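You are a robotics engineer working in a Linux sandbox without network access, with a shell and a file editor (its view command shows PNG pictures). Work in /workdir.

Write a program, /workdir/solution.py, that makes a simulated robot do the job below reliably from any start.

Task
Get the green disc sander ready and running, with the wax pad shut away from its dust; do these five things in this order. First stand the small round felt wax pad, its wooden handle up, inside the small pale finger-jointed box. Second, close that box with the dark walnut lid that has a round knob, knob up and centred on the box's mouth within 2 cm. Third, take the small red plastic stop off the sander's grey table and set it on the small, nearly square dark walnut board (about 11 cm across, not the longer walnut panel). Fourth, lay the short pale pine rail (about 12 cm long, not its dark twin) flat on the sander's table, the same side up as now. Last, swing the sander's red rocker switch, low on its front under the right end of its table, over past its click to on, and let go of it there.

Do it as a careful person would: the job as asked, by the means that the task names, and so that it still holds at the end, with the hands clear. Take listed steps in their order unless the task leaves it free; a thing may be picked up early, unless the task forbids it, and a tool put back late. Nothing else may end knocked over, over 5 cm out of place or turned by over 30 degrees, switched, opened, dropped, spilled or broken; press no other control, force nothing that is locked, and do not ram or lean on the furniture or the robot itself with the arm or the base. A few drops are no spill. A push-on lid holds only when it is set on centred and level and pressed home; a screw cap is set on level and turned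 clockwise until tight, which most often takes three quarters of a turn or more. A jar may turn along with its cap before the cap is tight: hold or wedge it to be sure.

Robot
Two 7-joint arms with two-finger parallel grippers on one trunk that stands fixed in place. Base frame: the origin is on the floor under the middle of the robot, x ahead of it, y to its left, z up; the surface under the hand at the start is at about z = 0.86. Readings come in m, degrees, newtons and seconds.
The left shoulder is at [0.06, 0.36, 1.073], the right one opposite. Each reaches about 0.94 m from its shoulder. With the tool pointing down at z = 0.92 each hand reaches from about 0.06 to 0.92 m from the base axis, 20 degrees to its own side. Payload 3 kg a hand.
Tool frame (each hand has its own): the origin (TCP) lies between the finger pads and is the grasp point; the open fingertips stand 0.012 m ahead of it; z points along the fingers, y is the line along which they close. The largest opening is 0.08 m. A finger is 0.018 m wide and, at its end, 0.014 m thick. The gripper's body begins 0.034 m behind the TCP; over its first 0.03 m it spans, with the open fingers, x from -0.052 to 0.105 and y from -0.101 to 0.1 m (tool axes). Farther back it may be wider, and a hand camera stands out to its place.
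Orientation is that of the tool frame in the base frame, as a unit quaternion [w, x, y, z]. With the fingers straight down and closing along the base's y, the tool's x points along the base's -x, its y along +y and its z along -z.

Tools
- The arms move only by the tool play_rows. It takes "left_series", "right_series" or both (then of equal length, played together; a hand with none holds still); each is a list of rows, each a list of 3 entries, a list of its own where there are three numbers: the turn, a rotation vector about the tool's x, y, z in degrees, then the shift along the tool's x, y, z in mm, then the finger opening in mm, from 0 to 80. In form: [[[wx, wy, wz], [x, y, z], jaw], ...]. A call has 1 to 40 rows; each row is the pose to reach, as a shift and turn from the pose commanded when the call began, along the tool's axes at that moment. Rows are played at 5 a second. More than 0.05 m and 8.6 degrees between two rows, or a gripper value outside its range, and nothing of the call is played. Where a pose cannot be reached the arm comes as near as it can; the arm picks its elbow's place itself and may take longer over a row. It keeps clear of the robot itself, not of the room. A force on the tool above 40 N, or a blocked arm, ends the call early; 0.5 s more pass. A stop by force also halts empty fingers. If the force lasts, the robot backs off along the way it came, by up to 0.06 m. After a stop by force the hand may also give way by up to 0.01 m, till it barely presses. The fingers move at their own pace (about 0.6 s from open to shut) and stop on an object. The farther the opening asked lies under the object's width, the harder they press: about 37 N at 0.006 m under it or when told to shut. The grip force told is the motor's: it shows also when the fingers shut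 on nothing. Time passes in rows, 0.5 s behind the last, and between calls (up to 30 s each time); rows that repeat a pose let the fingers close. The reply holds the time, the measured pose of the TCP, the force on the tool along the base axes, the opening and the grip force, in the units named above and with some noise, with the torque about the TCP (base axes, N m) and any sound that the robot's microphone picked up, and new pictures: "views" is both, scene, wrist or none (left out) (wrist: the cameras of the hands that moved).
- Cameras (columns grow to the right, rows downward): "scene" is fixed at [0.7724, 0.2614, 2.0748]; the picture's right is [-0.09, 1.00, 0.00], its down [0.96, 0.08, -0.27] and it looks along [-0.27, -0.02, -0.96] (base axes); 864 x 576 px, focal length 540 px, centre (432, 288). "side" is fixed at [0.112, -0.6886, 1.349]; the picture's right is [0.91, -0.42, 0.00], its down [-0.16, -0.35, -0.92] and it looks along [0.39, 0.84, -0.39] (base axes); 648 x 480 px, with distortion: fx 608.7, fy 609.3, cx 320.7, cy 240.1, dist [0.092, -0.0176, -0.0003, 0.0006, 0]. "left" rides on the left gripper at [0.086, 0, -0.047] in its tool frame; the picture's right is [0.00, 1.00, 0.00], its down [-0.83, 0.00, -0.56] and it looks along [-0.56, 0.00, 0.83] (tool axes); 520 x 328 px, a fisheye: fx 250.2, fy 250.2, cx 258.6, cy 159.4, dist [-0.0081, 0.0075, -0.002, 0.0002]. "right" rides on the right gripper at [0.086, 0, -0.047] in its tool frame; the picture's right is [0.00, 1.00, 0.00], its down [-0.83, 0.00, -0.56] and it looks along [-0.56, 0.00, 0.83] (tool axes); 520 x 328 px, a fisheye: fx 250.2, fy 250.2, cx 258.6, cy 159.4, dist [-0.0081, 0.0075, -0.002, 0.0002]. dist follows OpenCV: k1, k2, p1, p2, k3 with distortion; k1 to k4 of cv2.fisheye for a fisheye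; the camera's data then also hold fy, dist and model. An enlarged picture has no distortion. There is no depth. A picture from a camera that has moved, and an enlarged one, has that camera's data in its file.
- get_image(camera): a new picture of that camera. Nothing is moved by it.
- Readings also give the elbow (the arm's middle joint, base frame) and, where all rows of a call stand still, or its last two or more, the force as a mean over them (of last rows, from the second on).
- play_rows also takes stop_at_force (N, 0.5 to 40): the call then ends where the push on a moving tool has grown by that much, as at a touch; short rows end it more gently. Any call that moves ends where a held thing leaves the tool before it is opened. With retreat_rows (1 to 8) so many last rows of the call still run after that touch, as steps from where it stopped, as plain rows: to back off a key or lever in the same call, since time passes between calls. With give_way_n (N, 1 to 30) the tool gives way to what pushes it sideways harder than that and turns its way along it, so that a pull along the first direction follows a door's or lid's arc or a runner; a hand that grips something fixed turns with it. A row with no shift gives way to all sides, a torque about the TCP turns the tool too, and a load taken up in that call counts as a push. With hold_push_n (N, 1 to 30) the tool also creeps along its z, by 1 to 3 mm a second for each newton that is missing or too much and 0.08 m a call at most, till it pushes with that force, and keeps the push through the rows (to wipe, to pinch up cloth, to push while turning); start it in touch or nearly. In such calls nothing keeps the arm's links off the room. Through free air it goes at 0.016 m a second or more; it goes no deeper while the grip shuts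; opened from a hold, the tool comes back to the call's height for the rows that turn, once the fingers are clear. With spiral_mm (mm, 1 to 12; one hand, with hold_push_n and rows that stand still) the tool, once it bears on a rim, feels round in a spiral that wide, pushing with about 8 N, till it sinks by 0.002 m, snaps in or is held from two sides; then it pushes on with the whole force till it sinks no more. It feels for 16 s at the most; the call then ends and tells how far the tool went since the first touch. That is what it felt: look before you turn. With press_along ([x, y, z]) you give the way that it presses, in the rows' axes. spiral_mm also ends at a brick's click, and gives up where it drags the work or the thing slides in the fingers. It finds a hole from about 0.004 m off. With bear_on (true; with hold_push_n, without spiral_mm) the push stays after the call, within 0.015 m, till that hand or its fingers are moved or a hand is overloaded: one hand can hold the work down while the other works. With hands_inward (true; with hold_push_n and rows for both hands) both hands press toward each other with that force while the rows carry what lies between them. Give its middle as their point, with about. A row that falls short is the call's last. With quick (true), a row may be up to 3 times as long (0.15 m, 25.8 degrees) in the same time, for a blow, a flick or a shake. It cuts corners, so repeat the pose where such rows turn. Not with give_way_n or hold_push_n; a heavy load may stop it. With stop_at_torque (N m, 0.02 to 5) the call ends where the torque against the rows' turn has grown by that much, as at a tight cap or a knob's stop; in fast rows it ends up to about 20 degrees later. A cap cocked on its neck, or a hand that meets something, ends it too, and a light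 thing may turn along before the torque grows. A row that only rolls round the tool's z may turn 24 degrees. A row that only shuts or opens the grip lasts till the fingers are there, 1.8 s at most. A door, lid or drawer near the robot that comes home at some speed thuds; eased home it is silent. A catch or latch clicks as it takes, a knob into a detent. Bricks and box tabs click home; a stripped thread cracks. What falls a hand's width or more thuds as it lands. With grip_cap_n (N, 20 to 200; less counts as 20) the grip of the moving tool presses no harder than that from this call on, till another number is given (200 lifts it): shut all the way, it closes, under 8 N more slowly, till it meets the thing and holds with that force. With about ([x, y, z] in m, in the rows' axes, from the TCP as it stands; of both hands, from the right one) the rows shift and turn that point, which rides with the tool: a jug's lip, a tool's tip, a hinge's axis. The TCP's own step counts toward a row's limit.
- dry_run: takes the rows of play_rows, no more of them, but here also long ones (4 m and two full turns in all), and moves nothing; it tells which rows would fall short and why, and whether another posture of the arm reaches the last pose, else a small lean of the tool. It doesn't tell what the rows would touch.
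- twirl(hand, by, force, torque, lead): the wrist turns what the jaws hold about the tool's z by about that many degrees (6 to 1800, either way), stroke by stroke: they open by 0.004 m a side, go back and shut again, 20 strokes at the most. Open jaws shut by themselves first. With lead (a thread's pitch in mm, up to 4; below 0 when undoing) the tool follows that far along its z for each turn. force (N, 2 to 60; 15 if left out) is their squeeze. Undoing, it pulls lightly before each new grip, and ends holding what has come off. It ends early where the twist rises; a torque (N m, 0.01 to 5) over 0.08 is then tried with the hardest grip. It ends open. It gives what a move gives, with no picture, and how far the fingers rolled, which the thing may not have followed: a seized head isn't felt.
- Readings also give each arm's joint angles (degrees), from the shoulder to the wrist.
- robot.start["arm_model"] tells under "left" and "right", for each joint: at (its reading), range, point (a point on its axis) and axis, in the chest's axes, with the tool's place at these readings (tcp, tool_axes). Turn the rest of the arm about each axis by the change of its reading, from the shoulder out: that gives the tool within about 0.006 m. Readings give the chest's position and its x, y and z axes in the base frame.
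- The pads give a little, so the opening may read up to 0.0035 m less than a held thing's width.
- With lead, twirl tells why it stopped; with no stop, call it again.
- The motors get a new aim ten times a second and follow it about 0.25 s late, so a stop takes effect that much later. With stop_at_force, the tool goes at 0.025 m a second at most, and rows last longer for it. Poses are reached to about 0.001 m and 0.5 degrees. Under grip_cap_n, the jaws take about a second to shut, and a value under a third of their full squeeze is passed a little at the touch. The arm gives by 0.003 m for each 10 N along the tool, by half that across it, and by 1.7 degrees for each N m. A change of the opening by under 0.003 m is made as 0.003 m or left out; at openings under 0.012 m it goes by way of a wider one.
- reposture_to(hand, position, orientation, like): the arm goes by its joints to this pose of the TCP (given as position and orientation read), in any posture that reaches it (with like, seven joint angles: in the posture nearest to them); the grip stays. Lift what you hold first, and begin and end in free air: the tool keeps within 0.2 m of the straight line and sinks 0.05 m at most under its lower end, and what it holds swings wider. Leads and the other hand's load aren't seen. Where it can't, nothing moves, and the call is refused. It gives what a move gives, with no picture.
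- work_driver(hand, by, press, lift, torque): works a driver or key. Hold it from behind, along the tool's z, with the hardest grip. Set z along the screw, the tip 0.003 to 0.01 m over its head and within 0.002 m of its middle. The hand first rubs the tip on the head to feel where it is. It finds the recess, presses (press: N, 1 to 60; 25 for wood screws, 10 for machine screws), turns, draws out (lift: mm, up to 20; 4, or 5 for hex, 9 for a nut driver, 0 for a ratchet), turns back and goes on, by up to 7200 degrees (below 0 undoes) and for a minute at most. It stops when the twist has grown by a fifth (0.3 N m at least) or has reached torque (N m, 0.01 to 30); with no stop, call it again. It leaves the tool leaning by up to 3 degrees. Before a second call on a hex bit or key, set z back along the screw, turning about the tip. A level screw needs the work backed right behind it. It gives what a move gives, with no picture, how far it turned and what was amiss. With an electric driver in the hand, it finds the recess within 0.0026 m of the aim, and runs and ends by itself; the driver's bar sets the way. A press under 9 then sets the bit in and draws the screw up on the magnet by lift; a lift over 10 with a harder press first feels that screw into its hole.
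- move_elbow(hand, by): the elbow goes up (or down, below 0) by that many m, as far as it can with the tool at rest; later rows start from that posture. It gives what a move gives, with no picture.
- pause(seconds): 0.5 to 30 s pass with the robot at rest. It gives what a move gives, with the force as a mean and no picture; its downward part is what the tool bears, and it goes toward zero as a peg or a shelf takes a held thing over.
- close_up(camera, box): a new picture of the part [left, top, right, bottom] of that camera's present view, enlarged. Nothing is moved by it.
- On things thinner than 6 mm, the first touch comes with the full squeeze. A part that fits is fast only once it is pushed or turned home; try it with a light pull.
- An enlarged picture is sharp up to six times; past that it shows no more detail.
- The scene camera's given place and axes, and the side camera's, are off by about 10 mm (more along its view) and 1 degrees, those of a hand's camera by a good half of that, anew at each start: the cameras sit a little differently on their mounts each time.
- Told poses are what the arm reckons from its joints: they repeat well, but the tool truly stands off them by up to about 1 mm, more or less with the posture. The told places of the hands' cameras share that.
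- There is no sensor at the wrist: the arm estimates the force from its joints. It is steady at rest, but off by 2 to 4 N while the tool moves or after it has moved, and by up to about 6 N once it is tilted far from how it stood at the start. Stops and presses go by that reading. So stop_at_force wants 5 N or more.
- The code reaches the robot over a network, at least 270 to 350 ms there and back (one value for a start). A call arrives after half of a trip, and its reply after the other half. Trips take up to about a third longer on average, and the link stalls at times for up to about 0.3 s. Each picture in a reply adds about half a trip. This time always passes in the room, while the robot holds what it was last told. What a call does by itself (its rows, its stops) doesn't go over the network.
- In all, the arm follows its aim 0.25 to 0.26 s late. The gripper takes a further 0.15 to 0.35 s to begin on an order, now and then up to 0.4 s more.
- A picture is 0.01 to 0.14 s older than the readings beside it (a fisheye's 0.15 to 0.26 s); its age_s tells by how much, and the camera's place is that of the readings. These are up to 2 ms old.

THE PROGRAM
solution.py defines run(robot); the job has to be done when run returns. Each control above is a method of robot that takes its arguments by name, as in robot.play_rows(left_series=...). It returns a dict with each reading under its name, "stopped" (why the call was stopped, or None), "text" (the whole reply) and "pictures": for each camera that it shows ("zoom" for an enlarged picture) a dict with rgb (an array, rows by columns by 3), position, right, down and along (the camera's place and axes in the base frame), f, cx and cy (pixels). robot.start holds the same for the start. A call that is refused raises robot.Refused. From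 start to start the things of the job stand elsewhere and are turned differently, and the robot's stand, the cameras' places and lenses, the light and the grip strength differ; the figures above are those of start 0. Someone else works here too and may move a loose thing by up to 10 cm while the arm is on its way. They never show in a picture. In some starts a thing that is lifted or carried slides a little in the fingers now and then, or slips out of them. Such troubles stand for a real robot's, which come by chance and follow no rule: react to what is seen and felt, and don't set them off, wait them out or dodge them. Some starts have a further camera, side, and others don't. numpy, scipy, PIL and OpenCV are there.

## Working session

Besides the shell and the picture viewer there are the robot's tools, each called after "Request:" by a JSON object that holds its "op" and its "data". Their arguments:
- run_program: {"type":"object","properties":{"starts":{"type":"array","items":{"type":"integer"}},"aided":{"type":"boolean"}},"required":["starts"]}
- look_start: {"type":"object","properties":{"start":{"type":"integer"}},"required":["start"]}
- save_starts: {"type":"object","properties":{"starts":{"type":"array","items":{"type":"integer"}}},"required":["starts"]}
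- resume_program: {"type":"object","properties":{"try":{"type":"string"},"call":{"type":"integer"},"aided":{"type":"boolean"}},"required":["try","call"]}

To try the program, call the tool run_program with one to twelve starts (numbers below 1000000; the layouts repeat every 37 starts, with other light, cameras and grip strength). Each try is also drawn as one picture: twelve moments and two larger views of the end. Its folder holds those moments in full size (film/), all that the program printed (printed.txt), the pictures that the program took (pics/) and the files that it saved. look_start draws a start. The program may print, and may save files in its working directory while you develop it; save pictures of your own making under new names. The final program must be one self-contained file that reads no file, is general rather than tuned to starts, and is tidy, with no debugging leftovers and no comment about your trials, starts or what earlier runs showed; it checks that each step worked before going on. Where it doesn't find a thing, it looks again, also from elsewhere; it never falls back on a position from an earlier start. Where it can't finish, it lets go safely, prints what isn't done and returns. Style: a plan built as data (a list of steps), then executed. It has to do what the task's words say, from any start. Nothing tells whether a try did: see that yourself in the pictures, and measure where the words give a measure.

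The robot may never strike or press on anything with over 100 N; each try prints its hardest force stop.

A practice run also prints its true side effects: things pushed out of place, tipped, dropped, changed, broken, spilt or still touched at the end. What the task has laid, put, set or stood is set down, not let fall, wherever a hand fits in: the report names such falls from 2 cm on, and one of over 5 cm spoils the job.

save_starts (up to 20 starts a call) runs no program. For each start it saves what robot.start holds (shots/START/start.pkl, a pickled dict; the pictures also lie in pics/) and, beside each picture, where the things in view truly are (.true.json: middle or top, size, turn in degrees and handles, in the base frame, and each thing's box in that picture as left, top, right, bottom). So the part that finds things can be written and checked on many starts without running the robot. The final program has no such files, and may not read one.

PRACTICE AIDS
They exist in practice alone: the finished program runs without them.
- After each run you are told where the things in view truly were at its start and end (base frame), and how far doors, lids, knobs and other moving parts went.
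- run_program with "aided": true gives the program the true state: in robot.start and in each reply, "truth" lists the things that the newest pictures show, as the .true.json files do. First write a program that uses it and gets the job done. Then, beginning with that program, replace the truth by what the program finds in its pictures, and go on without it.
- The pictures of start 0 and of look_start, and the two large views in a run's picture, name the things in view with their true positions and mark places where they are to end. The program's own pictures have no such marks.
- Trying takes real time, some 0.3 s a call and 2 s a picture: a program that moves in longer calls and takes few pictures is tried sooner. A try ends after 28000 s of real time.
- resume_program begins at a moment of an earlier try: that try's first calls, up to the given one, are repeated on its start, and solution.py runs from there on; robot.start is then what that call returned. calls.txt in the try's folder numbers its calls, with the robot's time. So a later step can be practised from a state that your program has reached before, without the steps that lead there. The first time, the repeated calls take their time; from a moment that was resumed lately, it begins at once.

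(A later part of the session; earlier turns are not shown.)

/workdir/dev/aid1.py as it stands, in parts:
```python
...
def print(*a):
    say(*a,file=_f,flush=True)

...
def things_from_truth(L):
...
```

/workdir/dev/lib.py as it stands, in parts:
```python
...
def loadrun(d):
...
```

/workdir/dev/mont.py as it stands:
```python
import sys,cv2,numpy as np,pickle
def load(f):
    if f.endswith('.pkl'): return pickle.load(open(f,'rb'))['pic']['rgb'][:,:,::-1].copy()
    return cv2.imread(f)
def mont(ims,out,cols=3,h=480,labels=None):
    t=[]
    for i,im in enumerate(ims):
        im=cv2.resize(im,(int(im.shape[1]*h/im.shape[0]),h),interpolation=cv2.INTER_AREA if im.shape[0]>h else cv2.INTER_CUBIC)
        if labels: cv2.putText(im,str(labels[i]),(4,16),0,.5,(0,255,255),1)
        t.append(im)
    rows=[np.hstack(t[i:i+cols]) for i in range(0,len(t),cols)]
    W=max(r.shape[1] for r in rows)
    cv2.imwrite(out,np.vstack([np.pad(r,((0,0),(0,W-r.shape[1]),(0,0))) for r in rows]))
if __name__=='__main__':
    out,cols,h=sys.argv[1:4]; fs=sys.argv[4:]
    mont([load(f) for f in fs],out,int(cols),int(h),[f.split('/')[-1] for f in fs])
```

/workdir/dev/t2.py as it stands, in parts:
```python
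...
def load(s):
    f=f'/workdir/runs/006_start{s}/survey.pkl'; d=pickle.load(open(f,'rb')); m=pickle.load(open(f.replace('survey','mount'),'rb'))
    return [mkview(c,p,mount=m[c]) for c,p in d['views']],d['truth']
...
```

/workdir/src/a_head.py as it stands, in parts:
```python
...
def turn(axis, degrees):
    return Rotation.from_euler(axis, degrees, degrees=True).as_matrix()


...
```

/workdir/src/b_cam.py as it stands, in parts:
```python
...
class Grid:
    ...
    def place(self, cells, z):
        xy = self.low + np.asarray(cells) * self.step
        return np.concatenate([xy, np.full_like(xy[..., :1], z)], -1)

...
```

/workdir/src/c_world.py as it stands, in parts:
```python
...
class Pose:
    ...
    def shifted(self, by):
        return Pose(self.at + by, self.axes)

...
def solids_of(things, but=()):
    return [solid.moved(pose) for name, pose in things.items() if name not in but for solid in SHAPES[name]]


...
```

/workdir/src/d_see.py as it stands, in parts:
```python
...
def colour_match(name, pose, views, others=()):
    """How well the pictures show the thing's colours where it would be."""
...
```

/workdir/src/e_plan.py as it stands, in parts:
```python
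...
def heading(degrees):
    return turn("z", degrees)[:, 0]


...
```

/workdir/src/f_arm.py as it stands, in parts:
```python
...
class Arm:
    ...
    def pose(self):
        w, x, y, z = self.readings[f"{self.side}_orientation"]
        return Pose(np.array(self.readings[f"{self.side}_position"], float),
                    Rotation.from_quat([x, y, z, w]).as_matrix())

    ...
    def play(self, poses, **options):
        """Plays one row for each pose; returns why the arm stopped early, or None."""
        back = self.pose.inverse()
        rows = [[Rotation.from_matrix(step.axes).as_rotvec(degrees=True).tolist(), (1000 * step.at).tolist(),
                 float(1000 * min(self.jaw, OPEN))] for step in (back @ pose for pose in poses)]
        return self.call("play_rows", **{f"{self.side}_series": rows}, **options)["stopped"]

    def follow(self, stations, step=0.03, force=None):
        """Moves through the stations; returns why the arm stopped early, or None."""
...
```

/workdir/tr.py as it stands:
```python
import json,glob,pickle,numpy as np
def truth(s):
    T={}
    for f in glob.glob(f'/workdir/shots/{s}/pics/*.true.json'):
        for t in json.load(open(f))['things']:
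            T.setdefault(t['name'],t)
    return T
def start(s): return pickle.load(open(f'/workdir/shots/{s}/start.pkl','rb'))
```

Request:
{"op": "resume_program", "data": {"try": "013_start30", "call": 84, "aided": true}}

```text
start 30: the program ran to its end; ended at 214 s after 3 calls; force stops 1, the hardest at 40 N; side effects: pegged pine is still touched; picture: runs/015_start30/film.png
truly, at the start (base frame, m): felt wax pad middle [0.507, 0.1, 0.885], turned 1.0 degrees; finger-jointed box top [0.7, 0.16, 0.865], turned -90.0 degrees; walnut box lid middle [0.338, 0.027, 0.877], turned -90.0 degrees; box mouth top [0.7, 0.16, 0.916], turned -90.0 degrees; red rail stop middle [0.766, 0.335, 0.985], turned -130.0 degrees; walnut blank middle [0.843, 0.646, 0.868], turned 50.0 degrees; pegged pine rail middle [0.682, 0.56, 0.871], turned -153.0 degrees; sander table top [0.746, 0.39, 0.97], turned -90.0 degrees; sander switch middle [0.793, 0.269, 0.908], turned to -11.0 degrees (shut -11.0, open 11.0); carver power button middle [0.555, 0.022, 0.911], slid to -0.0 (shut 0.0, open 0.002); head down button middle [0.532, -0.022, 0.911], slid to -0.0 (shut 0.0, open 0.002); head up button middle [0.575, -0.022, 0.911], slid to -0.0 (shut 0.0, open 0.002); carriage back button middle [0.532, -0.063, 0.911], slid to -0.0 (shut 0.0, open 0.002); carriage forward button middle [0.575, -0.063, 0.911], slid to -0.0 (shut 0.0, open 0.002); gantry return button middle [0.532, -0.104, 0.911], slid to -0.0 (shut 0.0, open 0.002); gantry away button middle [0.575, -0.104, 0.911], slid to -0.0 (shut 0.0, open 0.002)
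truly, at the end (base frame, m): felt wax pad middle [0.7, 0.158, 0.89], turned 10.0 degrees; walnut box lid middle [0.699, 0.158, 0.933], turned -91.0 degrees; box mouth top [0.699, 0.159, 0.916], turned -91.0 degrees; red rail stop middle [0.843, 0.645, 0.891], turned -160.0 degrees; walnut blank middle [0.843, 0.646, 0.868], turned 50.0 degrees; pegged pine rail middle [0.683, 0.559, 0.871], turned -152.0 degrees; sander table top [0.746, 0.39, 0.97], turned -90.0 degrees; sander switch middle [0.793, 0.269, 0.908], turned to -11.0 degrees (shut -11.0, open 11.0); pegged walnut rail middle [0.602, 0.465, 0.871], turned 7.0 degrees; oil dish middle [0.56, 0.68, 0.875], turned -82.0 degrees; wood chip middle [0.83, 0.515, 0.861], turned 178.0 degrees; oil brush middle [0.678, 0.75, 0.868], turned 85.0 degrees; sanding disc middle [0.804, 0.39, 0.985], turned to 0.0 degrees (shut 0.0, open 360.0); wax tin middle [0.57, 0.31, 0.872], turned -80.0 degrees; wax tin lid middle [0.57, 0.31, 0.883], turned -80.0 degrees; sanding block middle [0.575, 0.785, 0.875], turned -19.0 degrees
truly, parts that move: sander switch turns from -11 (shut) to 11 (open) degrees: -11 at the start, -11 to -11 on the way, -11 at the end; carver power button slides from 0 (shut) to 2 (open) mm: -0 at the start, -0 to -0 on the way, -0 at the end; head down button slides from 0 (shut) to 2 (open) mm: -0 at the start, -0 to -0 on the way, -0 at the end; head up button slides from 0 (shut) to 2 (open) mm: -0 at the start, -0 to -0 on the way, -0 at the end; carriage back button slides from 0 (shut) to 2 (open) mm: -0 at the start, -0 to -0 on the way, -0 at the end; carriage forward button slides from 0 (shut) to 2 (open) mm: -0 at the start, -0 to -0 on the way, -0 at the end; gantry return button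 slides from 0 (shut) to 2 (open) mm: -0 at the start, -0 to -0 on the way, -0 at the end; gantry away button slides from 0 (shut) to 2 (open) mm: -0 at the start, -0 to -0 on the way, -0 at the end
t: 212.1
left_position: [0.6597, 0.5461, 0.8771]
left_orientation: [-0.059, 0.939, 0.225, 0.252]
left_contact_force: [-0.4, -1.4, 1.6]
left_mean force: [-0.41, -1.46, 1.62]
left_torque: [0.17, -0.06, -0.29]
left_width: 0.0448
left_finger_force: 27.0
left_joint angles: [-25.2, 25.8, 1.6, 123.1, -60.0, 2.4, -117.5]
left_elbow: [0.253, 0.4481, 1.322]
right_position: [0.4202, -0.5797, 1.28]
right_orientation: [0.0, -0.003, 1.0, -0.001]
right_contact_force: [-1.8, 0.4, -0.4]
right_mean force: [-1.92, 0.29, -0.34]
right_torque: [0.03, -0.04, -0.05]
right_width: 0.08
right_finger_force: 0.1
right_joint angles: [-4.6, -25.1, -20.1, 111.8, -8.4, 91.9, -23.5]
right_elbow: [-0.0061, -0.3831, 1.392]
left joints allow a turn about the tool's z of: [100.0, -340.0]
chest position: [-0.0, 0.0, 1.0731]
chest axes: [[1.0, 0.0, 0.0], [0.0, 1.0, 0.0], [0.0, 0.0, 1.0]]
stops so far: 1, the hardest at 40 N
felt wax pad [0.7, 0.158, 0.89] 10.0 0
finger-jointed box None -91.0 None
walnut box lid [0.699, 0.158, 0.933] -91.0 0
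box mouth None -91.0 None
red rail stop [0.843, 0.645, 0.891] -160.0 0
walnut blank [0.843, 0.646, 0.868] 50.0 0
pegged pine rail [0.683, 0.559, 0.871] -152.0 0
sander table None -90.0 None
sander switch [0.793, 0.269, 0.908] None None
pegged walnut rail [0.602, 0.465, 0.871] 7.0 0
oil dish [0.56, 0.68, 0.875] -82.0 0
oil brush [0.678, 0.75, 0.868] 85.0 0
sanding disc [0.804, 0.39, 0.985] None None
wax tin [0.57, 0.31, 0.872] -80.0 0
wax tin lid [0.57, 0.31, 0.883] -80.0 0
sanding block [0.575, 0.785, 0.875] -19.0 0
left felt wax pad [0.7, 0.158, 0.89] 10.0 0
left red rail stop [0.843, 0.645, 0.891] -160.0 0
left pegged pine rail [0.683, 0.559, 0.871] -152.0 0
left pegged walnut rail [0.602, 0.465, 0.871] 7.0 0
right felt wax pad [0.7, 0.158, 0.89] 10.0 0
right red rail stop [0.843, 0.645, 0.891] -160.0 0
right pegged pine rail [0.683, 0.559, 0.871] -152.0 0
right pegged walnut rail [0.602, 0.465, 0.871] 7.0 0
scene felt wax pad [0.7, 0.158, 0.89] 10.0 0
scene red rail stop [0.843, 0.645, 0.891] -160.0 0
scene pegged pine rail [0.683, 0.559, 0.871] -152.0 0
scene pegged walnut rail [0.602, 0.465, 0.871] 7.0 0
```

Request:
{"op": "resume_program", "data": {"try": "013_start31", "call": 58, "aided": true}}

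```text
start 31: the program ran to its end; ended at 147 s after 3 calls; force stops 0; side effects: none; picture: runs/016_start31/film.png
truly, at the start (base frame, m): felt wax pad middle [0.411, 0.288, 0.885], turned -121.0 degrees; finger-jointed box top [0.7, 0.16, 0.865], turned -90.0 degrees; walnut box lid middle [0.443, 0.013, 0.877], turned -90.0 degrees; box mouth top [0.7, 0.16, 0.916], turned -90.0 degrees; red rail stop middle [0.728, 0.351, 0.985], turned 118.0 degrees; walnut blank middle [0.805, 0.596, 0.868], turned -32.0 degrees; pegged pine rail middle [0.643, 0.566, 0.871], turned -180.0 degrees; sander table top [0.746, 0.39, 0.97], turned -90.0 degrees; sander switch middle [0.793, 0.269, 0.908], turned to -11.0 degrees (shut -11.0, open 11.0); head down button middle [0.532, -0.022, 0.911], slid to -0.0 (shut 0.0, open 0.002); carriage back button middle [0.532, -0.063, 0.911], slid to -0.0 (shut 0.0, open 0.002); head up button middle [0.575, -0.022, 0.911], slid to -0.0 (shut 0.0, open 0.002); carriage forward button middle [0.575, -0.063, 0.911], slid to -0.0 (shut 0.0, open 0.002); carver power button middle [0.555, 0.022, 0.911], slid to -0.0 (shut 0.0, open 0.002); gantry return button middle [0.532, -0.104, 0.911], slid to -0.0 (shut 0.0, open 0.002); gantry away button middle [0.575, -0.104, 0.911], slid to -0.0 (shut 0.0, open 0.002)
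truly, at the end (base frame, m): felt wax pad middle [0.349, 0.326, 0.885], turned -115.0 degrees; finger-jointed box top [0.7, 0.16, 0.865], turned -90.0 degrees; walnut box lid middle [0.443, 0.013, 0.877], turned -90.0 degrees; box mouth top [0.7, 0.16, 0.916], turned -90.0 degrees; red rail stop middle [0.728, 0.351, 0.985], turned 118.0 degrees; walnut blank middle [0.805, 0.596, 0.868], turned -32.0 degrees; pegged pine rail middle [0.643, 0.566, 0.871], turned -180.0 degrees; sander table top [0.746, 0.39, 0.97], turned -90.0 degrees; sander switch middle [0.793, 0.269, 0.908], turned to -11.0 degrees (shut -11.0, open 11.0); wax tin lid middle [0.57, 0.31, 0.883], turned -80.0 degrees; wax tin middle [0.57, 0.31, 0.872], turned -80.0 degrees; oil dish middle [0.56, 0.68, 0.875], turned -82.0 degrees; pegged walnut rail middle [0.602, 0.465, 0.871], turned 7.0 degrees
truly, parts that move: sander switch turns from -11 (shut) to 11 (open) degrees: -11 at the start, -11 to -11 on the way, -11 at the end; head down button slides from 0 (shut) to 2 (open) mm: -0 at the start, -0 to -0 on the way, -0 at the end; carriage back button slides from 0 (shut) to 2 (open) mm: -0 at the start, -0 to -0 on the way, -0 at the end; head up button slides from 0 (shut) to 2 (open) mm: -0 at the start, -0 to -0 on the way, -0 at the end; carriage forward button slides from 0 (shut) to 2 (open) mm: -0 at the start, -0 to -0 on the way, -0 at the end; carver power button slides from 0 (shut) to 2 (open) mm: -0 at the start, -0 to -0 on the way, -0 at the end; gantry return button slides from 0 (shut) to 2 (open) mm: -0 at the start, -0 to -0 on the way, -0 at the end; gantry away button slides from 0 (shut) to 2 (open) mm: -0 at the start, -0 to -0 on the way, -0 at the end
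t: 145.0
left_position: [0.4216, 0.5801, 1.2791]
left_orientation: [-0.003, 0.003, 1.0, -0.001]
left_contact_force: [-1.1, 0.6, 0.0]
left_torque: [-0.13, -0.16, 0.01]
left_width: 0.0801
left_finger_force: 0.1
left_joint angles: [-19.3, -23.1, -9.2, 111.5, -3.6, 91.6, -28.1]
left_elbow: [0.0091, 0.3561, 1.396]
right_position: [0.2319, 0.3173, 1.076]
right_orientation: [-0.046, -0.595, 0.801, -0.036]
right_contact_force: [1.9, 1.2, -0.4]
right_torque: [-0.28, 0.07, 0.06]
right_width: 0.0801
right_finger_force: 0.1
right_joint angles: [43.1, 44.3, 53.4, 67.2, -32.4, 90.3, 17.9]
right_elbow: [0.2021, -0.1371, 1.2651]
right hand out of reach, approached as far as the arm can: row 19 (row 19: the arm would meet the other arm; short by 0.005 m and 4.0 degrees)
right joints allow a turn about the tool's z of: [40.0, 0.0]
chest position: [-0.0001, 0.0001, 1.073]
chest axes: [[1.0, 0.0, 0.0], [0.0, 1.0, -0.0002], [0.0, 0.0002, 1.0]]
felt wax pad [0.349, 0.326, 0.885] -115.0 0
finger-jointed box None -90.0 None
walnut box lid [0.443, 0.013, 0.877] -90.0 0
box mouth None -90.0 None
red rail stop [0.728, 0.351, 0.985] 118.0 0
walnut blank [0.805, 0.596, 0.868] -32.0 0
pegged pine rail [0.643, 0.566, 0.871] -180.0 0
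sander table None -90.0 None
sander switch [0.793, 0.269, 0.908] None None
wax tin lid [0.57, 0.31, 0.883] -80.0 0
wax tin [0.57, 0.31, 0.872] -80.0 0
oil dish [0.56, 0.68, 0.875] -82.0 0
pegged walnut rail [0.602, 0.465, 0.871] 7.0 0
left felt wax pad [0.349, 0.326, 0.885] -115.0 0
left red rail stop [0.728, 0.351, 0.985] 118.0 0
left pegged pine rail [0.643, 0.566, 0.871] -180.0 0
left pegged walnut rail [0.602, 0.465, 0.871] 7.0 0
right felt wax pad [0.349, 0.326, 0.885] -115.0 0
right red rail stop [0.728, 0.351, 0.985] 118.0 0
right pegged pine rail [0.643, 0.566, 0.871] -180.0 0
right pegged walnut rail [0.602, 0.465, 0.871] 7.0 0
scene felt wax pad [0.349, 0.326, 0.885] -115.0 0
scene red rail stop [0.728, 0.351, 0.985] 118.0 0
scene pegged pine rail [0.643, 0.566, 0.871] -180.0 0
scene pegged walnut rail [0.602, 0.465, 0.871] 7.0 0
```

```bash
cd /workdir; cat > solution.py <<'E'
def run(robot):
    print('\n'.join(l for l in robot.start['text'].splitlines() if not l.startswith(('right','chest'))))
E
ls runs/013_start31/pics/*.png | tail -14; python3 - <<'E'
import sys; sys.path.insert(0,'/workdir/dev')
from mont import mont
import cv2,glob
F=sorted(glob.glob('/workdir/runs/013_start31/pics/*.png'))[-12:]
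mont([cv2.imread(f) for f in F],'/workdir/pics/a.png',4,230)
E
```

```text
runs/013_start31/pics/034_left.png
runs/013_start31/pics/037_left.png
runs/013_start31/pics/041_scene.png
runs/013_start31/pics/044_left.png
runs/013_start31/pics/046_left.png
runs/013_start31/pics/049_left.png
runs/013_start31/pics/051_left.png
runs/013_start31/pics/054_left.png
runs/013_start31/pics/056_left.png
runs/013_start31/pics/059_left.png
runs/013_start31/pics/065_right.png
runs/013_start31/pics/068_right.png
runs/013_start31/pics/071_right.png
runs/013_start31/pics/073_right.png
```

View /workdir/pics/a.png

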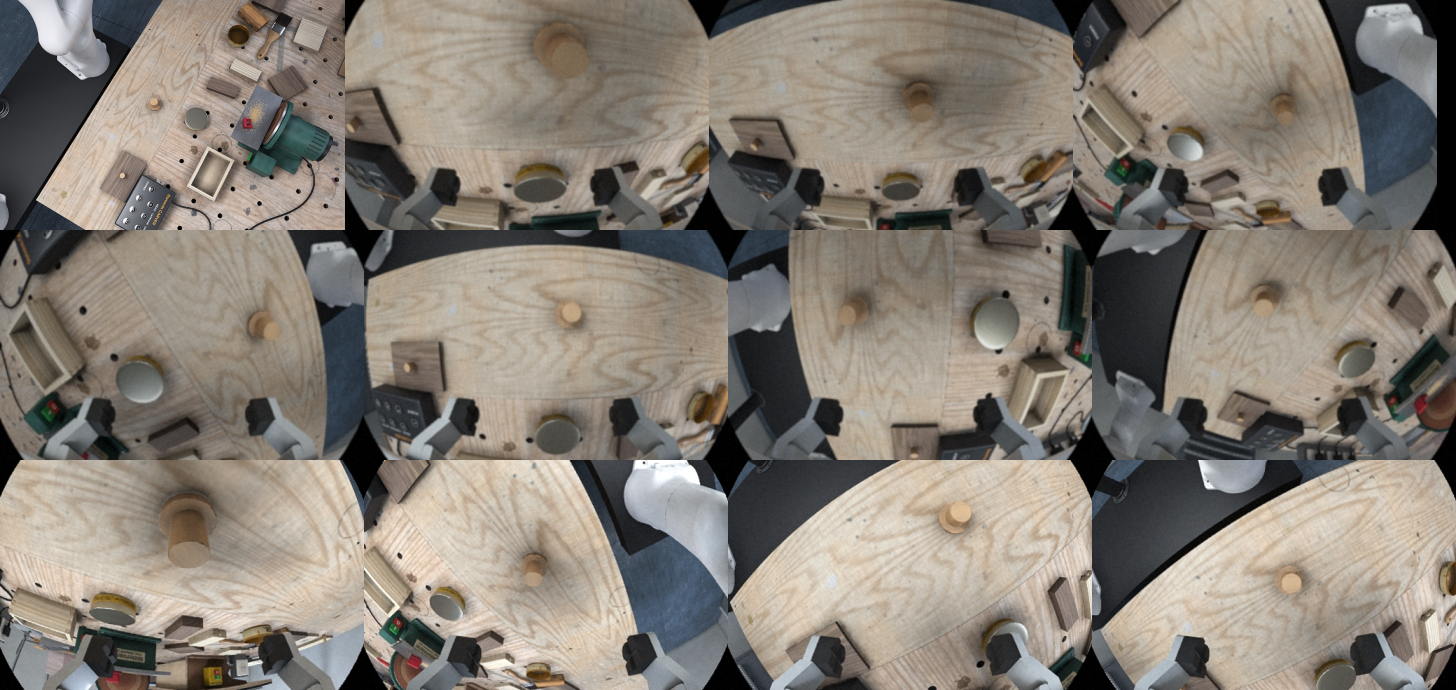

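Request:
{"op": "resume_program", "data": {"try": "013_start30", "call": 59}}

```text
start 30: the program ran to its end; ended at 156 s after 0 calls; force stops 1, the hardest at 40 N; side effects: box lid is still touched; picture: runs/017_start30/film.png
truly, at the start (base frame, m): felt wax pad middle [0.507, 0.1, 0.885], turned 1.0 degrees; finger-jointed box top [0.7, 0.16, 0.865], turned -90.0 degrees; walnut box lid middle [0.338, 0.027, 0.877], turned -90.0 degrees; box mouth top [0.7, 0.16, 0.916], turned -90.0 degrees; red rail stop middle [0.766, 0.335, 0.985], turned -130.0 degrees; walnut blank middle [0.843, 0.646, 0.868], turned 50.0 degrees; pegged pine rail middle [0.682, 0.56, 0.871], turned -153.0 degrees; sander table top [0.746, 0.39, 0.97], turned -90.0 degrees; sander switch middle [0.793, 0.269, 0.908], turned to -11.0 degrees (shut -11.0, open 11.0); carver power button middle [0.555, 0.022, 0.911], slid to -0.0 (shut 0.0, open 0.002); head down button middle [0.532, -0.022, 0.911], slid to -0.0 (shut 0.0, open 0.002); head up button middle [0.575, -0.022, 0.911], slid to -0.0 (shut 0.0, open 0.002); carriage back button middle [0.532, -0.063, 0.911], slid to -0.0 (shut 0.0, open 0.002); carriage forward button middle [0.575, -0.063, 0.911], slid to -0.0 (shut 0.0, open 0.002); gantry return button middle [0.532, -0.104, 0.911], slid to -0.0 (shut 0.0, open 0.002); gantry away button middle [0.575, -0.104, 0.911], slid to -0.0 (shut 0.0, open 0.002)
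truly, at the end (base frame, m): felt wax pad middle [0.7, 0.158, 0.89], turned 10.0 degrees; walnut box lid middle [0.699, 0.158, 0.933], turned -91.0 degrees; box mouth top [0.699, 0.159, 0.916], turned -91.0 degrees; red rail stop middle [0.766, 0.335, 0.985], turned -130.0 degrees; walnut blank middle [0.843, 0.646, 0.868], turned 50.0 degrees; pegged pine rail middle [0.682, 0.56, 0.871], turned -153.0 degrees; sander table top [0.746, 0.39, 0.97], turned -90.0 degrees; sander switch middle [0.793, 0.269, 0.908], turned to -11.0 degrees (shut -11.0, open 11.0); finger-jointed box middle [0.699, 0.159, 0.89], turned -91.0 degrees; carver cord middle [0.739, 0.001, 0.868]; carver power button middle [0.555, 0.022, 0.911], slid to -0.0 (shut 0.0, open 0.002); wax tin lid middle [0.57, 0.31, 0.883], turned -80.0 degrees; wax tin middle [0.57, 0.31, 0.872], turned -80.0 degrees; head up button middle [0.575, -0.022, 0.911], slid to -0.0 (shut 0.0, open 0.002); carver plug middle [0.79, -0.078, 0.928], turned 180.0 degrees; head down button middle [0.532, -0.022, 0.911], slid to -0.0 (shut 0.0, open 0.002)
truly, parts that move: sander switch turns from -11 (shut) to 11 (open) degrees: -11 at the start, -11 to -11 on the way, -11 at the end; carver power button slides from 0 (shut) to 2 (open) mm: -0 at the start, -0 to -0 on the way, -0 at the end; head down button slides from 0 (shut) to 2 (open) mm: -0 at the start, -0 to -0 on the way, -0 at the end; head up button slides from 0 (shut) to 2 (open) mm: -0 at the start, -0 to -0 on the way, -0 at the end; carriage back button slides from 0 (shut) to 2 (open) mm: -0 at the start, -0 to -0 on the way, -0 at the end; carriage forward button slides from 0 (shut) to 2 (open) mm: -0 at the start, -0 to -0 on the way, -0 at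 the end; gantry return button slides from 0 (shut) to 2 (open) mm: -0 at the start, -0 to -0 on the way, -0 at the end; gantry away button slides from 0 (shut) to 2 (open) mm: -0 at the start, -0 to -0 on the way, -0 at the end
t: 155.9
left_position: [0.6991, 0.1582, 0.9449]
left_orientation: [-0.003, 0.003, 1.0, -0.001]
left_contact_force: [1.8, -0.5, -0.6]
left_mean force: [-0.21, -0.02, 5.93]
left_torque: [0.07, 0.05, -0.18]
left_width: 0.0176
left_finger_force: 27.0
left_joint angles: [14.4, 28.6, 3.5, 97.3, -1.9, 54.3, 18.3]
left_elbow: [0.275, 0.2991, 1.311]
left joints allow a turn about the tool's z of: [250.0, -110.0]
the left tool went since the first touch: [-0.003, -0.0001, -0.0041]
stops so far: 1, the hardest at 40 N
stopped in row 3 (left hand): the force on the tool passed its limit at 40 N (the readings are from after the stop); the commanded pose is now the measured one
```

```bash
cd /workdir; cp -r src src_bak2; sed -n 12,45p runs/014_start31/detail.txt | cut -c1-200; cat dev/p7.py; cat dev/tw.py; cat runs/013_start31/pics/065_right.json | head -c 1200; ls runs
```

```text
  shows over_pad box 0.55 1.6 [-0.0, -1.3, 0.0] y-0.3 tilt0/0
  inhand [0.5, -0.6, -0.6] y-0.2 tilt0/0 0.0273
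   stop: stopped in row 12 (left hand): the force on the tool changed by as much as  6 [0.7008, 0.1592, 0.9038] [-0.3, 0.1, 0.2] 0.0273
  down [ 0.8  0.5 -0.2] t 109.8
  shows after_pad pad 0.65 0.8 [0.8, -0.8, 0.0] y-0.3 tilt0/0
plan lid left 0.1 [ -0. -10.  -0.] [ -0. -10.   0.] w 18 final True tilt 0 0.2 t 115.5
  shows hover_lid lid 0.67 1.5 [-0.9, -1.2, 0.0] y-0.1 tilt0/0
  picked 0.0174 t 128.0
  shows over_lid box 0.34 1.1 [-0.0, -1.3, 0.0] y-0.3 tilt0/0
  inhand [-1.6, 0.2, 3.2] y2.9 tilt0/1 0.0174
   stop: stopped in row 7 (left hand): the force on the tool changed by as much as w 6 [0.4426, 0.0121, 0.8928] [-0.4, 0.9, 1.0] 0.0174
  down [0.5 0.3 3.8] t 143.8
   deliver raised the box may not be where it was t 148.0
  standing box 0.65 [0.4, -1.0, 0.0] y-0.0 tilt0/0 6
  located box t 169.1
  standing lid 0.63 [-0.2, -0.6, -0.0] y-0.1 tilt0/0 6
  located lid t 189.0
plan lid left 0.1 [ -3. -10.   0.] [ -0. -10.   0.] w 18 final True tilt 0 0.2 t 189.0
  picked 0.0174 t 201.1
  inhand [0.2, -0.4, 0.1] y-0.1 tilt0/0 0.0174
   stop: stopped in row 10 (left hand): the force on the tool changed by as much as  6 [0.7002, 0.1591, 0.947] [-0.3, 0.5, 0.3] 0.0174
  down [-0.2  0.1  2. ] t 213.5
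  shows after_lid lid 0.59 0.9 [0.2, 0.1, -2.0] y-0.0 tilt0/2
plan stop left 0.3 [ 28. -10.   0.] [-32. -10.  -0.] w 32 final True tilt 0 0.2 t 219.2
  shows hover_stop stop 0.42 1.3 [1.3, -1.4, -0.0] y-0.0 tilt0/0
  picked 0.0317 t 229.3
  shows over_stop board 0.59 1.0 [0.7, -1.0, 0.0] y-0.0 tilt0/0
  inhand [0.8, -0.8, 0.5] y0.2 tilt0/0 0.0317
   stop: stopped in row 10 (left hand): the force on the tool changed by as much as  6 [0.8023, 0.5974, 0.8923] [-0.3, -0.4, 1.7] 0.0317
  down [0.  0.3 0.4] t 242.5
  shows after_stop stop 0.55 1.1 [0.7, -0.7, 0.0] y-0.0 tilt0/0
plan rail left 8.3 [ -0. -10.   0.] [ 69. -10.   0.] w 45 final True tilt 0 1.9 t 248.5
  shows hover_rail rail 0.62 0.9 [0.1, -1.2, 0.0] y-0.1 tilt0/0
  picked 0.0447 t 262.4
exec(open('/workdir/dev/lib.py').read())
rng=np.random.default_rng(0); S={}
for d in RUNS[int(sys.argv[1])::2]:
    L=loadrun(d); s=int(d.split('start')[1]); th=things_from_truth(truth(s)); m=pickle.load(open(d+'/mount.pkl','rb'))
    for l in L:
        th.update(l['things']); tag,_,n=l['tag'].partition('_')
        if tag not in('hover','over','after') or n=='switch' or n not in l['things']: continue
        v=l['view']; tgt=[n]; but=[]
        if tag=='over':
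            if n=='rail': continue
            A=v.told_axes@CAM_AX.T; hand=Pose(v.told_at-A@CAMERA,A)
            v=View(l['cam'],l['pic'],m[l['cam']],np.r_[hand.place(np.r_[finger_skin(round(l['jaw'],3)),PALM_FACE]),th[n].place(SKINS[n])]); tgt=['board' if n=='stop' else 'box']; but=[n]
        if tag=='after' and n in('pad','stop'): tgt.append('board' if n=='stop' else 'box')
        for k in tgt:
            ot=solids_of(th,[k,*but]); r=S.setdefault((l['tag'],k),([],[]))
            r[0].append(shows(v,k,th[k].shifted([*rng.normal(0,.0012,2),0]),ot))
            for j in range(12):
                a=rng.uniform(0,6.3); dd=rng.uniform(.012,.1); p=Pose(th[k].at+[dd*np.cos(a),dd*np.sin(a),0],th[k].axes@turn('z',rng.normal(0,5)))
                q,o=shows(v,k,p,ot)
                if o<.005: r[1].append((round(q,2),round(dd*1000)))
for k,(a,b) in S.items():
    a=np.array(a); print(k,np.sort(a[:,0]).round(2).tolist(),'off',round(a[:,1].max()*1000,1),'| false',[(float(x),y) for x,y in sorted(b)[::-1][:4]])
import sys; sys.path.insert(0,'/workdir')
from tr import truth,start
def things_from_truth(T):
    o={}
    def P(t,dz=0):
        return level(*t['centre'][:2],t['foot_top_z'][0],t['yaw'])
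    for k,n in dict(pad='felt wax pad',lid='walnut box lid',stop='red rail stop',board='walnut blank',rail='pegged pine rail').items():
        if n in T: o[k]=P(T[n])
    if 'rail' in o: o['rail']=o['rail']@level(-.002,0,0)
    if 'box mouth' in T: t=T['box mouth']; o['box']=level(*t['top'][:2],BENCH,t['yaw'])
    if 'sander table' in T: t=T['sander table']; o['sander']=level(t['top'][0]+.002,t['top'][1],.97,t['yaw']+90)
    return o
{"position": [0.2662, 0.2752, 0.9935], "right": [-0.5029, 0.8644, -0.0003], "down": [0.5054, 0.2943, 0.8111], "along": [0.7013, 0.4077, -0.5848], "f": 250.2, "cx": 258.6, "cy": 159.4, "fy": 250.2, "dist": [-0.0081, 0.0075, -0.002, 0.0002], "model": "fisheye", "age_s": 0.187}003_start0
004_start0
005_start0
006_start14
006_start21
006_start25
006_start29
006_start3
006_start4
007_start20
008_start0
008_start4
009_start0
009_start21
009_start4
010_start1
010_start10
010_start11
010_start2
010_start3
010_start5
010_start6
010_start7
010_start8
010_start9
011_start12
011_start13
011_start15
012_start16
012_start17
012_start18
012_start19
012_start22
012_start23
012_start24
012_start26
012_start27
012_start28
013_start30
013_start31
014_start30
014_start31
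015_start30
016_start31
017_start30
```

```bash
cd /workdir; cat src/[a-f]_*.py > solution.py; cat >> solution.py <<'E'
def run(robot):
    R=dict(robot.start); arm=Arm(robot,R,'left'); arm.jaw=SHUT
    def tr():
        T={t['name']:t for t in robot.get_image(camera='left')['truth']}
        return T['walnut box lid'],T['box mouth']
    lid,box=tr(); print(lid,box,arm.pose.at)
    off=np.array(box['top'][:2])-lid['centre'][:2]
    base=Pose(np.r_[arm.pose.at[:2]+off,0.945],arm.pose.axes)
    arm.go([base.shifted(.012*UP)])
    def trial(dx,dy,yaw=0):
        p=Pose(base.at+[dx/1000,dy/1000,0],turn('z',yaw)@base.axes)
        arm.go([p.shifted(.009*UP)],0.01)
        s=arm.follow([p.shifted(-.006*UP)],.002,6); z=(arm.pose.at-p.at)[2]*1000
        arm.follow([p.shifted(.009*UP)],.004)
        return round(z,1)
    print('x',[(d,trial(d,0)) for d in (0,.7,1.4,2.1,2.8,-.7,-1.4,-2.1,-2.8)]); print([ (t.get('centre') or t.get('top'),t['yaw'],t.get('tilt')) for t in tr()])
    print('y',[(d,trial(0,d)) for d in (0,.7,1.4,2.1,2.8,-.7,-1.4,-2.1,-2.8)]); print([ (t.get('centre') or t.get('top'),t['yaw'],t.get('tilt')) for t in tr()])
E
```

```text
(no output)
```

Request:
{"op": "resume_program", "data": {"try": "013_start30", "call": 55, "aided": true}}

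```text
start 30: the program ran to its end; ended at 234 s after 58 calls; force stops 0; side effects: box lid is still touched; picture: runs/018_start30/film.png
truly, at the start (base frame, m): felt wax pad middle [0.507, 0.1, 0.885], turned 1.0 degrees; finger-jointed box top [0.7, 0.16, 0.865], turned -90.0 degrees; walnut box lid middle [0.338, 0.027, 0.877], turned -90.0 degrees; box mouth top [0.7, 0.16, 0.916], turned -90.0 degrees; red rail stop middle [0.766, 0.335, 0.985], turned -130.0 degrees; walnut blank middle [0.843, 0.646, 0.868], turned 50.0 degrees; pegged pine rail middle [0.682, 0.56, 0.871], turned -153.0 degrees; sander table top [0.746, 0.39, 0.97], turned -90.0 degrees; sander switch middle [0.793, 0.269, 0.908], turned to -11.0 degrees (shut -11.0, open 11.0); carver power button middle [0.555, 0.022, 0.911], slid to -0.0 (shut 0.0, open 0.002); head down button middle [0.532, -0.022, 0.911], slid to -0.0 (shut 0.0, open 0.002); head up button middle [0.575, -0.022, 0.911], slid to -0.0 (shut 0.0, open 0.002); carriage back button middle [0.532, -0.063, 0.911], slid to -0.0 (shut 0.0, open 0.002); carriage forward button middle [0.575, -0.063, 0.911], slid to -0.0 (shut 0.0, open 0.002); gantry return button middle [0.532, -0.104, 0.911], slid to -0.0 (shut 0.0, open 0.002); gantry away button middle [0.575, -0.104, 0.911], slid to -0.0 (shut 0.0, open 0.002)
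truly, at the end (base frame, m): felt wax pad middle [0.699, 0.159, 0.89], turned 10.0 degrees; walnut box lid middle [0.7, 0.157, 0.942], turned -91.0 degrees; box mouth top [0.698, 0.16, 0.916], turned -91.0 degrees; red rail stop middle [0.766, 0.335, 0.985], turned -130.0 degrees; walnut blank middle [0.843, 0.646, 0.868], turned 50.0 degrees; pegged pine rail middle [0.682, 0.56, 0.871], turned -153.0 degrees; sander table top [0.746, 0.39, 0.97], turned -90.0 degrees; sander switch middle [0.793, 0.269, 0.908], turned to -11.0 degrees (shut -11.0, open 11.0); finger-jointed box middle [0.698, 0.16, 0.89], turned -91.0 degrees; carver cord middle [0.739, 0.001, 0.868]; carver power button middle [0.555, 0.022, 0.911], slid to -0.0 (shut 0.0, open 0.002); wax tin lid middle [0.57, 0.31, 0.883], turned -80.0 degrees; wax tin middle [0.57, 0.31, 0.872], turned -80.0 degrees; head up button middle [0.575, -0.022, 0.911], slid to -0.0 (shut 0.0, open 0.002); carver plug middle [0.79, -0.078, 0.928], turned 180.0 degrees; head down button middle [0.532, -0.022, 0.911], slid to -0.0 (shut 0.0, open 0.002)
truly, parts that move: sander switch turns from -11 (shut) to 11 (open) degrees: -11 at the start, -11 to -11 on the way, -11 at the end; carver power button slides from 0 (shut) to 2 (open) mm: -0 at the start, -0 to -0 on the way, -0 at the end; head down button slides from 0 (shut) to 2 (open) mm: -0 at the start, -0 to -0 on the way, -0 at the end; head up button slides from 0 (shut) to 2 (open) mm: -0 at the start, -0 to -0 on the way, -0 at the end; carriage back button slides from 0 (shut) to 2 (open) mm: -0 at the start, -0 to -0 on the way, -0 at the end; carriage forward button slides from 0 (shut) to 2 (open) mm: -0 at the start, -0 to -0 on the way, -0 at the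 end; gantry return button slides from 0 (shut) to 2 (open) mm: -0 at the start, -0 to -0 on the way, -0 at the end; gantry away button slides from 0 (shut) to 2 (open) mm: -0 at the start, -0 to -0 on the way, -0 at the end
{'name': 'walnut box lid', 'centre': [0.726, 0.158, 0.979], 'size': [0.15, 0.1, 0.034], 'yaw': -91.0, 'tilt': 0, 'foot_top_z': [0.962, 0.997]} {'name': 'box mouth', 'top': [0.7, 0.16, 0.916], 'size': [0.152, 0.102], 'yaw': -90.0} [0.7262 0.1577 0.9915]
x [(0, np.float64(2.2)), (0.7, np.float64(2.4)), (1.4, np.float64(2.4)), (2.1, np.float64(2.5)), (2.8, np.float64(2.5)), (-0.7, np.float64(0.0)), (-1.4, np.float64(0.1)), (-2.1, np.float64(-0.1)), (-2.8, np.float64(-0.1))]
[([0.698, 0.16, 0.942], -91.0, 0), ([0.698, 0.16, 0.916], -91.0, None)]
y [(0, np.float64(3.4)), (0.7, np.float64(2.8)), (1.4, np.float64(3.9)), (2.1, np.float64(4.0)), (2.8, np.float64(4.2)), (-0.7, np.float64(2.3)), (-1.4, np.float64(4.3)), (-2.1, np.float64(4.3)), (-2.8, np.float64(4.0))]
[([0.7, 0.157, 0.942], -91.0, 0), ([0.698, 0.16, 0.916], -91.0, None)]
```

```bash
cd /workdir; cat src/[a-f]_*.py > solution.py; cat >> solution.py <<'E'
def run(robot):
    R=dict(robot.start); arm=Arm(robot,R,'left'); arm.jaw=SHUT
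    def tr():
        T={t['name']:t for t in robot.get_image(camera='left')['truth']}
        return T['walnut box lid'],T['box mouth']
    def touch(p):
        arm.follow([p.shifted(-.008*UP)],.002,6); return round(float(arm.pose.at[2]-.945)*1000,1)
    for dx,dy,yaw in ((0,0,0),(2,0,0),(0,2,0),(-2,-2,0),(1.5,1.5,2),(0,0,-2.5),(3.5,0,0),(0,-3.5,0),(3,3,-2),(-1,1,1),(5,0,0),(0,5,0)):
        lid,box=tr(); off=np.array(box['top'][:2])-lid['centre'][:2]
        p=Pose(np.r_[arm.pose.at[:2]+off+[dx/1000,dy/1000],0.945],turn('z',yaw+box['yaw']-lid['yaw'])@arm.pose.axes)
        arm.go([p.shifted(.009*UP)],0.01)
        Z=[touch(p)]
        for r in (.0025,.0045):
            if Z[-1]<1: break
            c=arm.pose.shifted(-.002*UP)
            s=arm.play([c]+[c.shifted(r*heading(a)) for a in range(0,361,36)]+[c,c.shifted(.002*UP)])
            Z.append(touch(p)); 
            if s: print(s)
        arm.follow([p.shifted(.012*UP)],.004)
        l2,b2=tr(); print((dx,dy,yaw),Z,'box moved',np.round(np.subtract(b2['top'],box['top'])*1000)[:2],b2['yaw']-box['yaw'],'lid tilt',l2['tilt'],round((arm.pose.at[2]-l2['centre'][2])*1000))
E
cat > dev/p9.py <<'E'
exec(open('/workdir/dev/lib.py').read())
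rng=np.random.default_rng(0); S=[]
D=sorted(d for d in glob.glob('/workdir/runs/0*') if d.split('/')[-1][:3] in('009','010','011','012','014') and os.path.exists(d+'/log.pkl'))
def two(v,name,pose,others):
    across = null_space((pose.place(MIDDLES[name]) - v.at)[None]).T
    freedom = np.vstack([np.pad(across, ((0, 0), (0, 3))), SLIDE[2]])
    p,s=fit(name,pose,[v],others,freedom,(0.004, 0.0015, 0.001))
    return s,colour_match(name,p,[v],others),np.linalg.norm(p.at-pose.at)
for d in D[int(sys.argv[1])::2]:
    L=loadrun(d); s=int(d.split('start')[1]); th=things_from_truth(truth(s))
    for l in L:
        th.update(l['things']); tag,_,n=l['tag'].partition('_')
        if tag not in('hover','over','after') or n=='switch' or n not in l['things']: continue
        v=l['view']; k=n
        if tag=='over':
            if n=='rail': continue
            k='board' if n=='stop' else 'box'
        ot=solids_of(th,[k])
        S.append((l['tag'],d[-11:],0,*two(v,k,th[k].shifted([*rng.normal(0,.0012,2),0]),ot)))
        for j in range(14):
            a=rng.uniform(0,6.3); dd=rng.uniform(.012,.1); p=Pose(th[k].at+[dd*np.cos(a),dd*np.sin(a),0],th[k].axes@turn('z',rng.normal(0,5)))
            S.append((l['tag'],d[-11:],dd,*two(v,k,p,ot)))
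pickle.dump(S,open(f'/workdir/dev/p9_{sys.argv[1]}.pkl','wb'))
E
(OMP_NUM_THREADS=1 python3 dev/p9.py 0 & OMP_NUM_THREADS=1 python3 dev/p9.py 1; wait) 2>&1 | tail; cat > dev/p9b.py <<'E'
import pickle,numpy as np
S=sum((pickle.load(open(f'/workdir/dev/p9_{i}.pkl','rb')) for i in (0,1)),[])
for tag in sorted({s[0] for s in S}):
    T=np.array([s[3:] for s in S if s[0]==tag and s[2]==0]); F=np.array([s[2:] for s in S if s[0]==tag and s[2]>0 and s[5]<.006])
    m=lambda a:a[:,0]*a[:,1]**.3
    print(tag,len(T),'sup',np.sort(T[:,0])[:4].round(2),'col',np.sort(T[:,1])[:4].round(2),'merit',np.sort(m(T))[:4].round(2),'| false sup',np.sort(F[:,1])[::-1][:4].round(2),'merit',np.sort(m(F[:,1:]))[::-1][:4].round(2),len(F))
E
python3 dev/p9b.py
```

```text
after_lid 24 sup [0.55 0.59 0.6  0.61] col [0.38 0.69 0.72 0.73] merit [0.5  0.51 0.54 0.56] | false sup [0.5  0.47 0.47 0.46] merit [0.21 0.21 0.2  0.2 ] 195
after_pad 24 sup [0.68 0.69 0.73 0.73] col [0.3  0.53 0.56 0.56] merit [0.55 0.59 0.6  0.62] | false sup [0.6  0.48 0.44 0.42] merit [0.27 0.27 0.26 0.26] 194
after_rail 22 sup [0.57 0.69 0.7  0.7 ] col [0.28 0.29 0.3  0.33] merit [0.48 0.53 0.56 0.56] | false sup [0.68 0.59 0.53 0.52] merit [0.42 0.38 0.38 0.34] 181
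after_stop 22 sup [0.45 0.48 0.49 0.52] col [0.67 0.68 0.71 0.71] merit [0.41 0.46 0.47 0.48] | false sup [0.58 0.52 0.41 0.39] merit [0.56 0.49 0.33 0.31] 160
hover_lid 28 sup [0.66 0.68 0.68 0.69] col [0.33 0.42 0.43 0.49] merit [0.49 0.53 0.55 0.56] | false sup [0.54 0.45 0.43 0.39] merit [0.38 0.25 0.19 0.18] 222
hover_pad 27 sup [0.52 0.57 0.58 0.59] col [0.18 0.21 0.23 0.24] merit [0.37 0.38 0.39 0.41] | false sup [0.43 0.39 0.35 0.35] merit [0.3  0.21 0.21 0.2 ] 216
hover_rail 22 sup [0.63 0.63 0.63 0.63] col [0.31 0.35 0.36 0.38] merit [0.48 0.48 0.48 0.49] | false sup [0.48 0.45 0.45 0.43] merit [0.38 0.34 0.32 0.32] 186
hover_stop 23 sup [0.43 0.44 0.44 0.47] col [0.58 0.63 0.65 0.66] merit [0.41 0.42 0.42 0.44] | false sup [0.81 0.75 0.74 0.6 ] merit [0.49 0.48 0.47 0.42] 166
over_lid 25 sup [0.39 0.48 0.49 0.49] col [0.04 0.14 0.14 0.2 ] merit [0.27 0.3  0.31 0.32] | false sup [0.55 0.53 0.52 0.49] merit [0.37 0.36 0.36 0.35] 206
over_pad 24 sup [0.45 0.48 0.49 0.59] col [0.34 0.36 0.43 0.43] merit [0.37 0.37 0.4  0.43] | false sup [0.51 0.5  0.45 0.43] merit [0.38 0.37 0.36 0.35] 200
over_stop 22 sup [0.41 0.46 0.46 0.49] col [0.15 0.19 0.25 0.26] merit [0.23 0.28 0.36 0.36] | false sup [0.5  0.49 0.45 0.43] merit [0.36 0.32 0.31 0.3 ] 169
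```

Request:
{"op": "resume_program", "data": {"try": "013_start30", "call": 55, "aided": true}}

```text
start 30: the program ran to its end; ended at 314 s after 96 calls; force stops 0; side effects: box lid is still touched; picture: runs/019_start30/film.png
truly, at the start (base frame, m): felt wax pad middle [0.507, 0.1, 0.885], turned 1.0 degrees; finger-jointed box top [0.7, 0.16, 0.865], turned -90.0 degrees; walnut box lid middle [0.338, 0.027, 0.877], turned -90.0 degrees; box mouth top [0.7, 0.16, 0.916], turned -90.0 degrees; red rail stop middle [0.766, 0.335, 0.985], turned -130.0 degrees; walnut blank middle [0.843, 0.646, 0.868], turned 50.0 degrees; pegged pine rail middle [0.682, 0.56, 0.871], turned -153.0 degrees; sander table top [0.746, 0.39, 0.97], turned -90.0 degrees; sander switch middle [0.793, 0.269, 0.908], turned to -11.0 degrees (shut -11.0, open 11.0); carver power button middle [0.555, 0.022, 0.911], slid to -0.0 (shut 0.0, open 0.002); head down button middle [0.532, -0.022, 0.911], slid to -0.0 (shut 0.0, open 0.002); head up button middle [0.575, -0.022, 0.911], slid to -0.0 (shut 0.0, open 0.002); carriage back button middle [0.532, -0.063, 0.911], slid to -0.0 (shut 0.0, open 0.002); carriage forward button middle [0.575, -0.063, 0.911], slid to -0.0 (shut 0.0, open 0.002); gantry return button middle [0.532, -0.104, 0.911], slid to -0.0 (shut 0.0, open 0.002); gantry away button middle [0.575, -0.104, 0.911], slid to -0.0 (shut 0.0, open 0.002)
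truly, at the end (base frame, m): felt wax pad middle [0.703, 0.162, 0.89], turned 2.0 degrees; walnut box lid middle [0.702, 0.168, 0.945], turned -99.0 degrees; box mouth top [0.703, 0.163, 0.916], turned -99.0 degrees; red rail stop middle [0.766, 0.335, 0.985], turned -130.0 degrees; walnut blank middle [0.843, 0.646, 0.868], turned 50.0 degrees; pegged pine rail middle [0.682, 0.56, 0.871], turned -153.0 degrees; sander table top [0.746, 0.39, 0.97], turned -90.0 degrees; sander switch middle [0.793, 0.269, 0.908], turned to -11.0 degrees (shut -11.0, open 11.0); finger-jointed box middle [0.703, 0.163, 0.89], turned -99.0 degrees; carver cord middle [0.739, 0.001, 0.868]; wax tin lid middle [0.57, 0.31, 0.883], turned -80.0 degrees; carver power button middle [0.555, 0.022, 0.911], slid to -0.0 (shut 0.0, open 0.002); wax tin middle [0.57, 0.31, 0.872], turned -80.0 degrees; head up button middle [0.575, -0.022, 0.911], slid to -0.0 (shut 0.0, open 0.002); sanding disc middle [0.804, 0.39, 0.985], turned to 0.0 degrees (shut 0.0, open 360.0); carver plug middle [0.79, -0.078, 0.928], turned 180.0 degrees
truly, parts that move: sander switch turns from -11 (shut) to 11 (open) degrees: -11 at the start, -11 to -11 on the way, -11 at the end; carver power button slides from 0 (shut) to 2 (open) mm: -0 at the start, -0 to -0 on the way, -0 at the end; head down button slides from 0 (shut) to 2 (open) mm: -0 at the start, -0 to -0 on the way, -0 at the end; head up button slides from 0 (shut) to 2 (open) mm: -0 at the start, -0 to -0 on the way, -0 at the end; carriage back button slides from 0 (shut) to 2 (open) mm: -0 at the start, -0 to -0 on the way, -0 at the end; carriage forward button slides from 0 (shut) to 2 (open) mm: -0 at the start, -0 to -0 on the way, -0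 at the end; gantry return button slides from 0 (shut) to 2 (open) mm: -0 at the start, -0 to -0 on the way, -0 at the end; gantry away button slides from 0 (shut) to 2 (open) mm: -0 at the start, -0 to -0 on the way, -0 at the end
(0, 0, 0) [0.0] box moved [0. 0.] 0.0 lid tilt 0 12
(2, 0, 0) [2.8, 0.2] box moved [2. 0.] 0.0 lid tilt 0 12
(0, 2, 0) [2.8, 0.0] box moved [1. 1.] 0.0 lid tilt 0 12
(-2, -2, 0) [4.0, 0.0] box moved [-2. -3.] 0.0 lid tilt 0 12
(1.5, 1.5, 2) [3.9, 3.8, 0.2] box moved [1. 1.] 1.0 lid tilt 1 12
(0, 0, -2.5) [4.1, 4.2, 0.3] box moved [ 0. -1.] -2.0 lid tilt 0 12
(3.5, 0, 0) [3.6, 2.2, 2.2] box moved [ 1. -1.] -1.0 lid tilt 2 12
(0, -3.5, 0) [2.4, 2.7, 2.8] box moved [0. 1.] 0.0 lid tilt 1 13
(3, 3, -2) [4.2, 3.8, 2.5] box moved [0. 3.] -3.0 lid tilt 3 12
(-1, 1, 1) [2.9, 0.0] box moved [-1.  2.] 0.0 lid tilt 0 12
(5, 0, 0) [2.9, 2.6, 2.4] box moved [1. 0.] -2.0 lid tilt 2 12
(0, 5, 0) [2.7, 2.7, 2.6] box moved [0. 0.] -2.0 lid tilt 1 12
```

```bash
cd /workdir; sed -i 's/c=arm.pose.shifted(-.002\*UP)/c=arm.pose.shifted(-.001*UP)/; s/\[c,c.shifted(.002\*UP)\]/[c]/; s/for r in (.0025,.0045)/for r in (.003,.005)/' solution.py; grep -n "c=arm\|s=arm" solution.py
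```

```text
1282:            c=arm.pose.shifted(-.001*UP)
1283:            s=arm.play([c]+[c.shifted(r*heading(a)) for a in range(0,361,36)]+[c])
```

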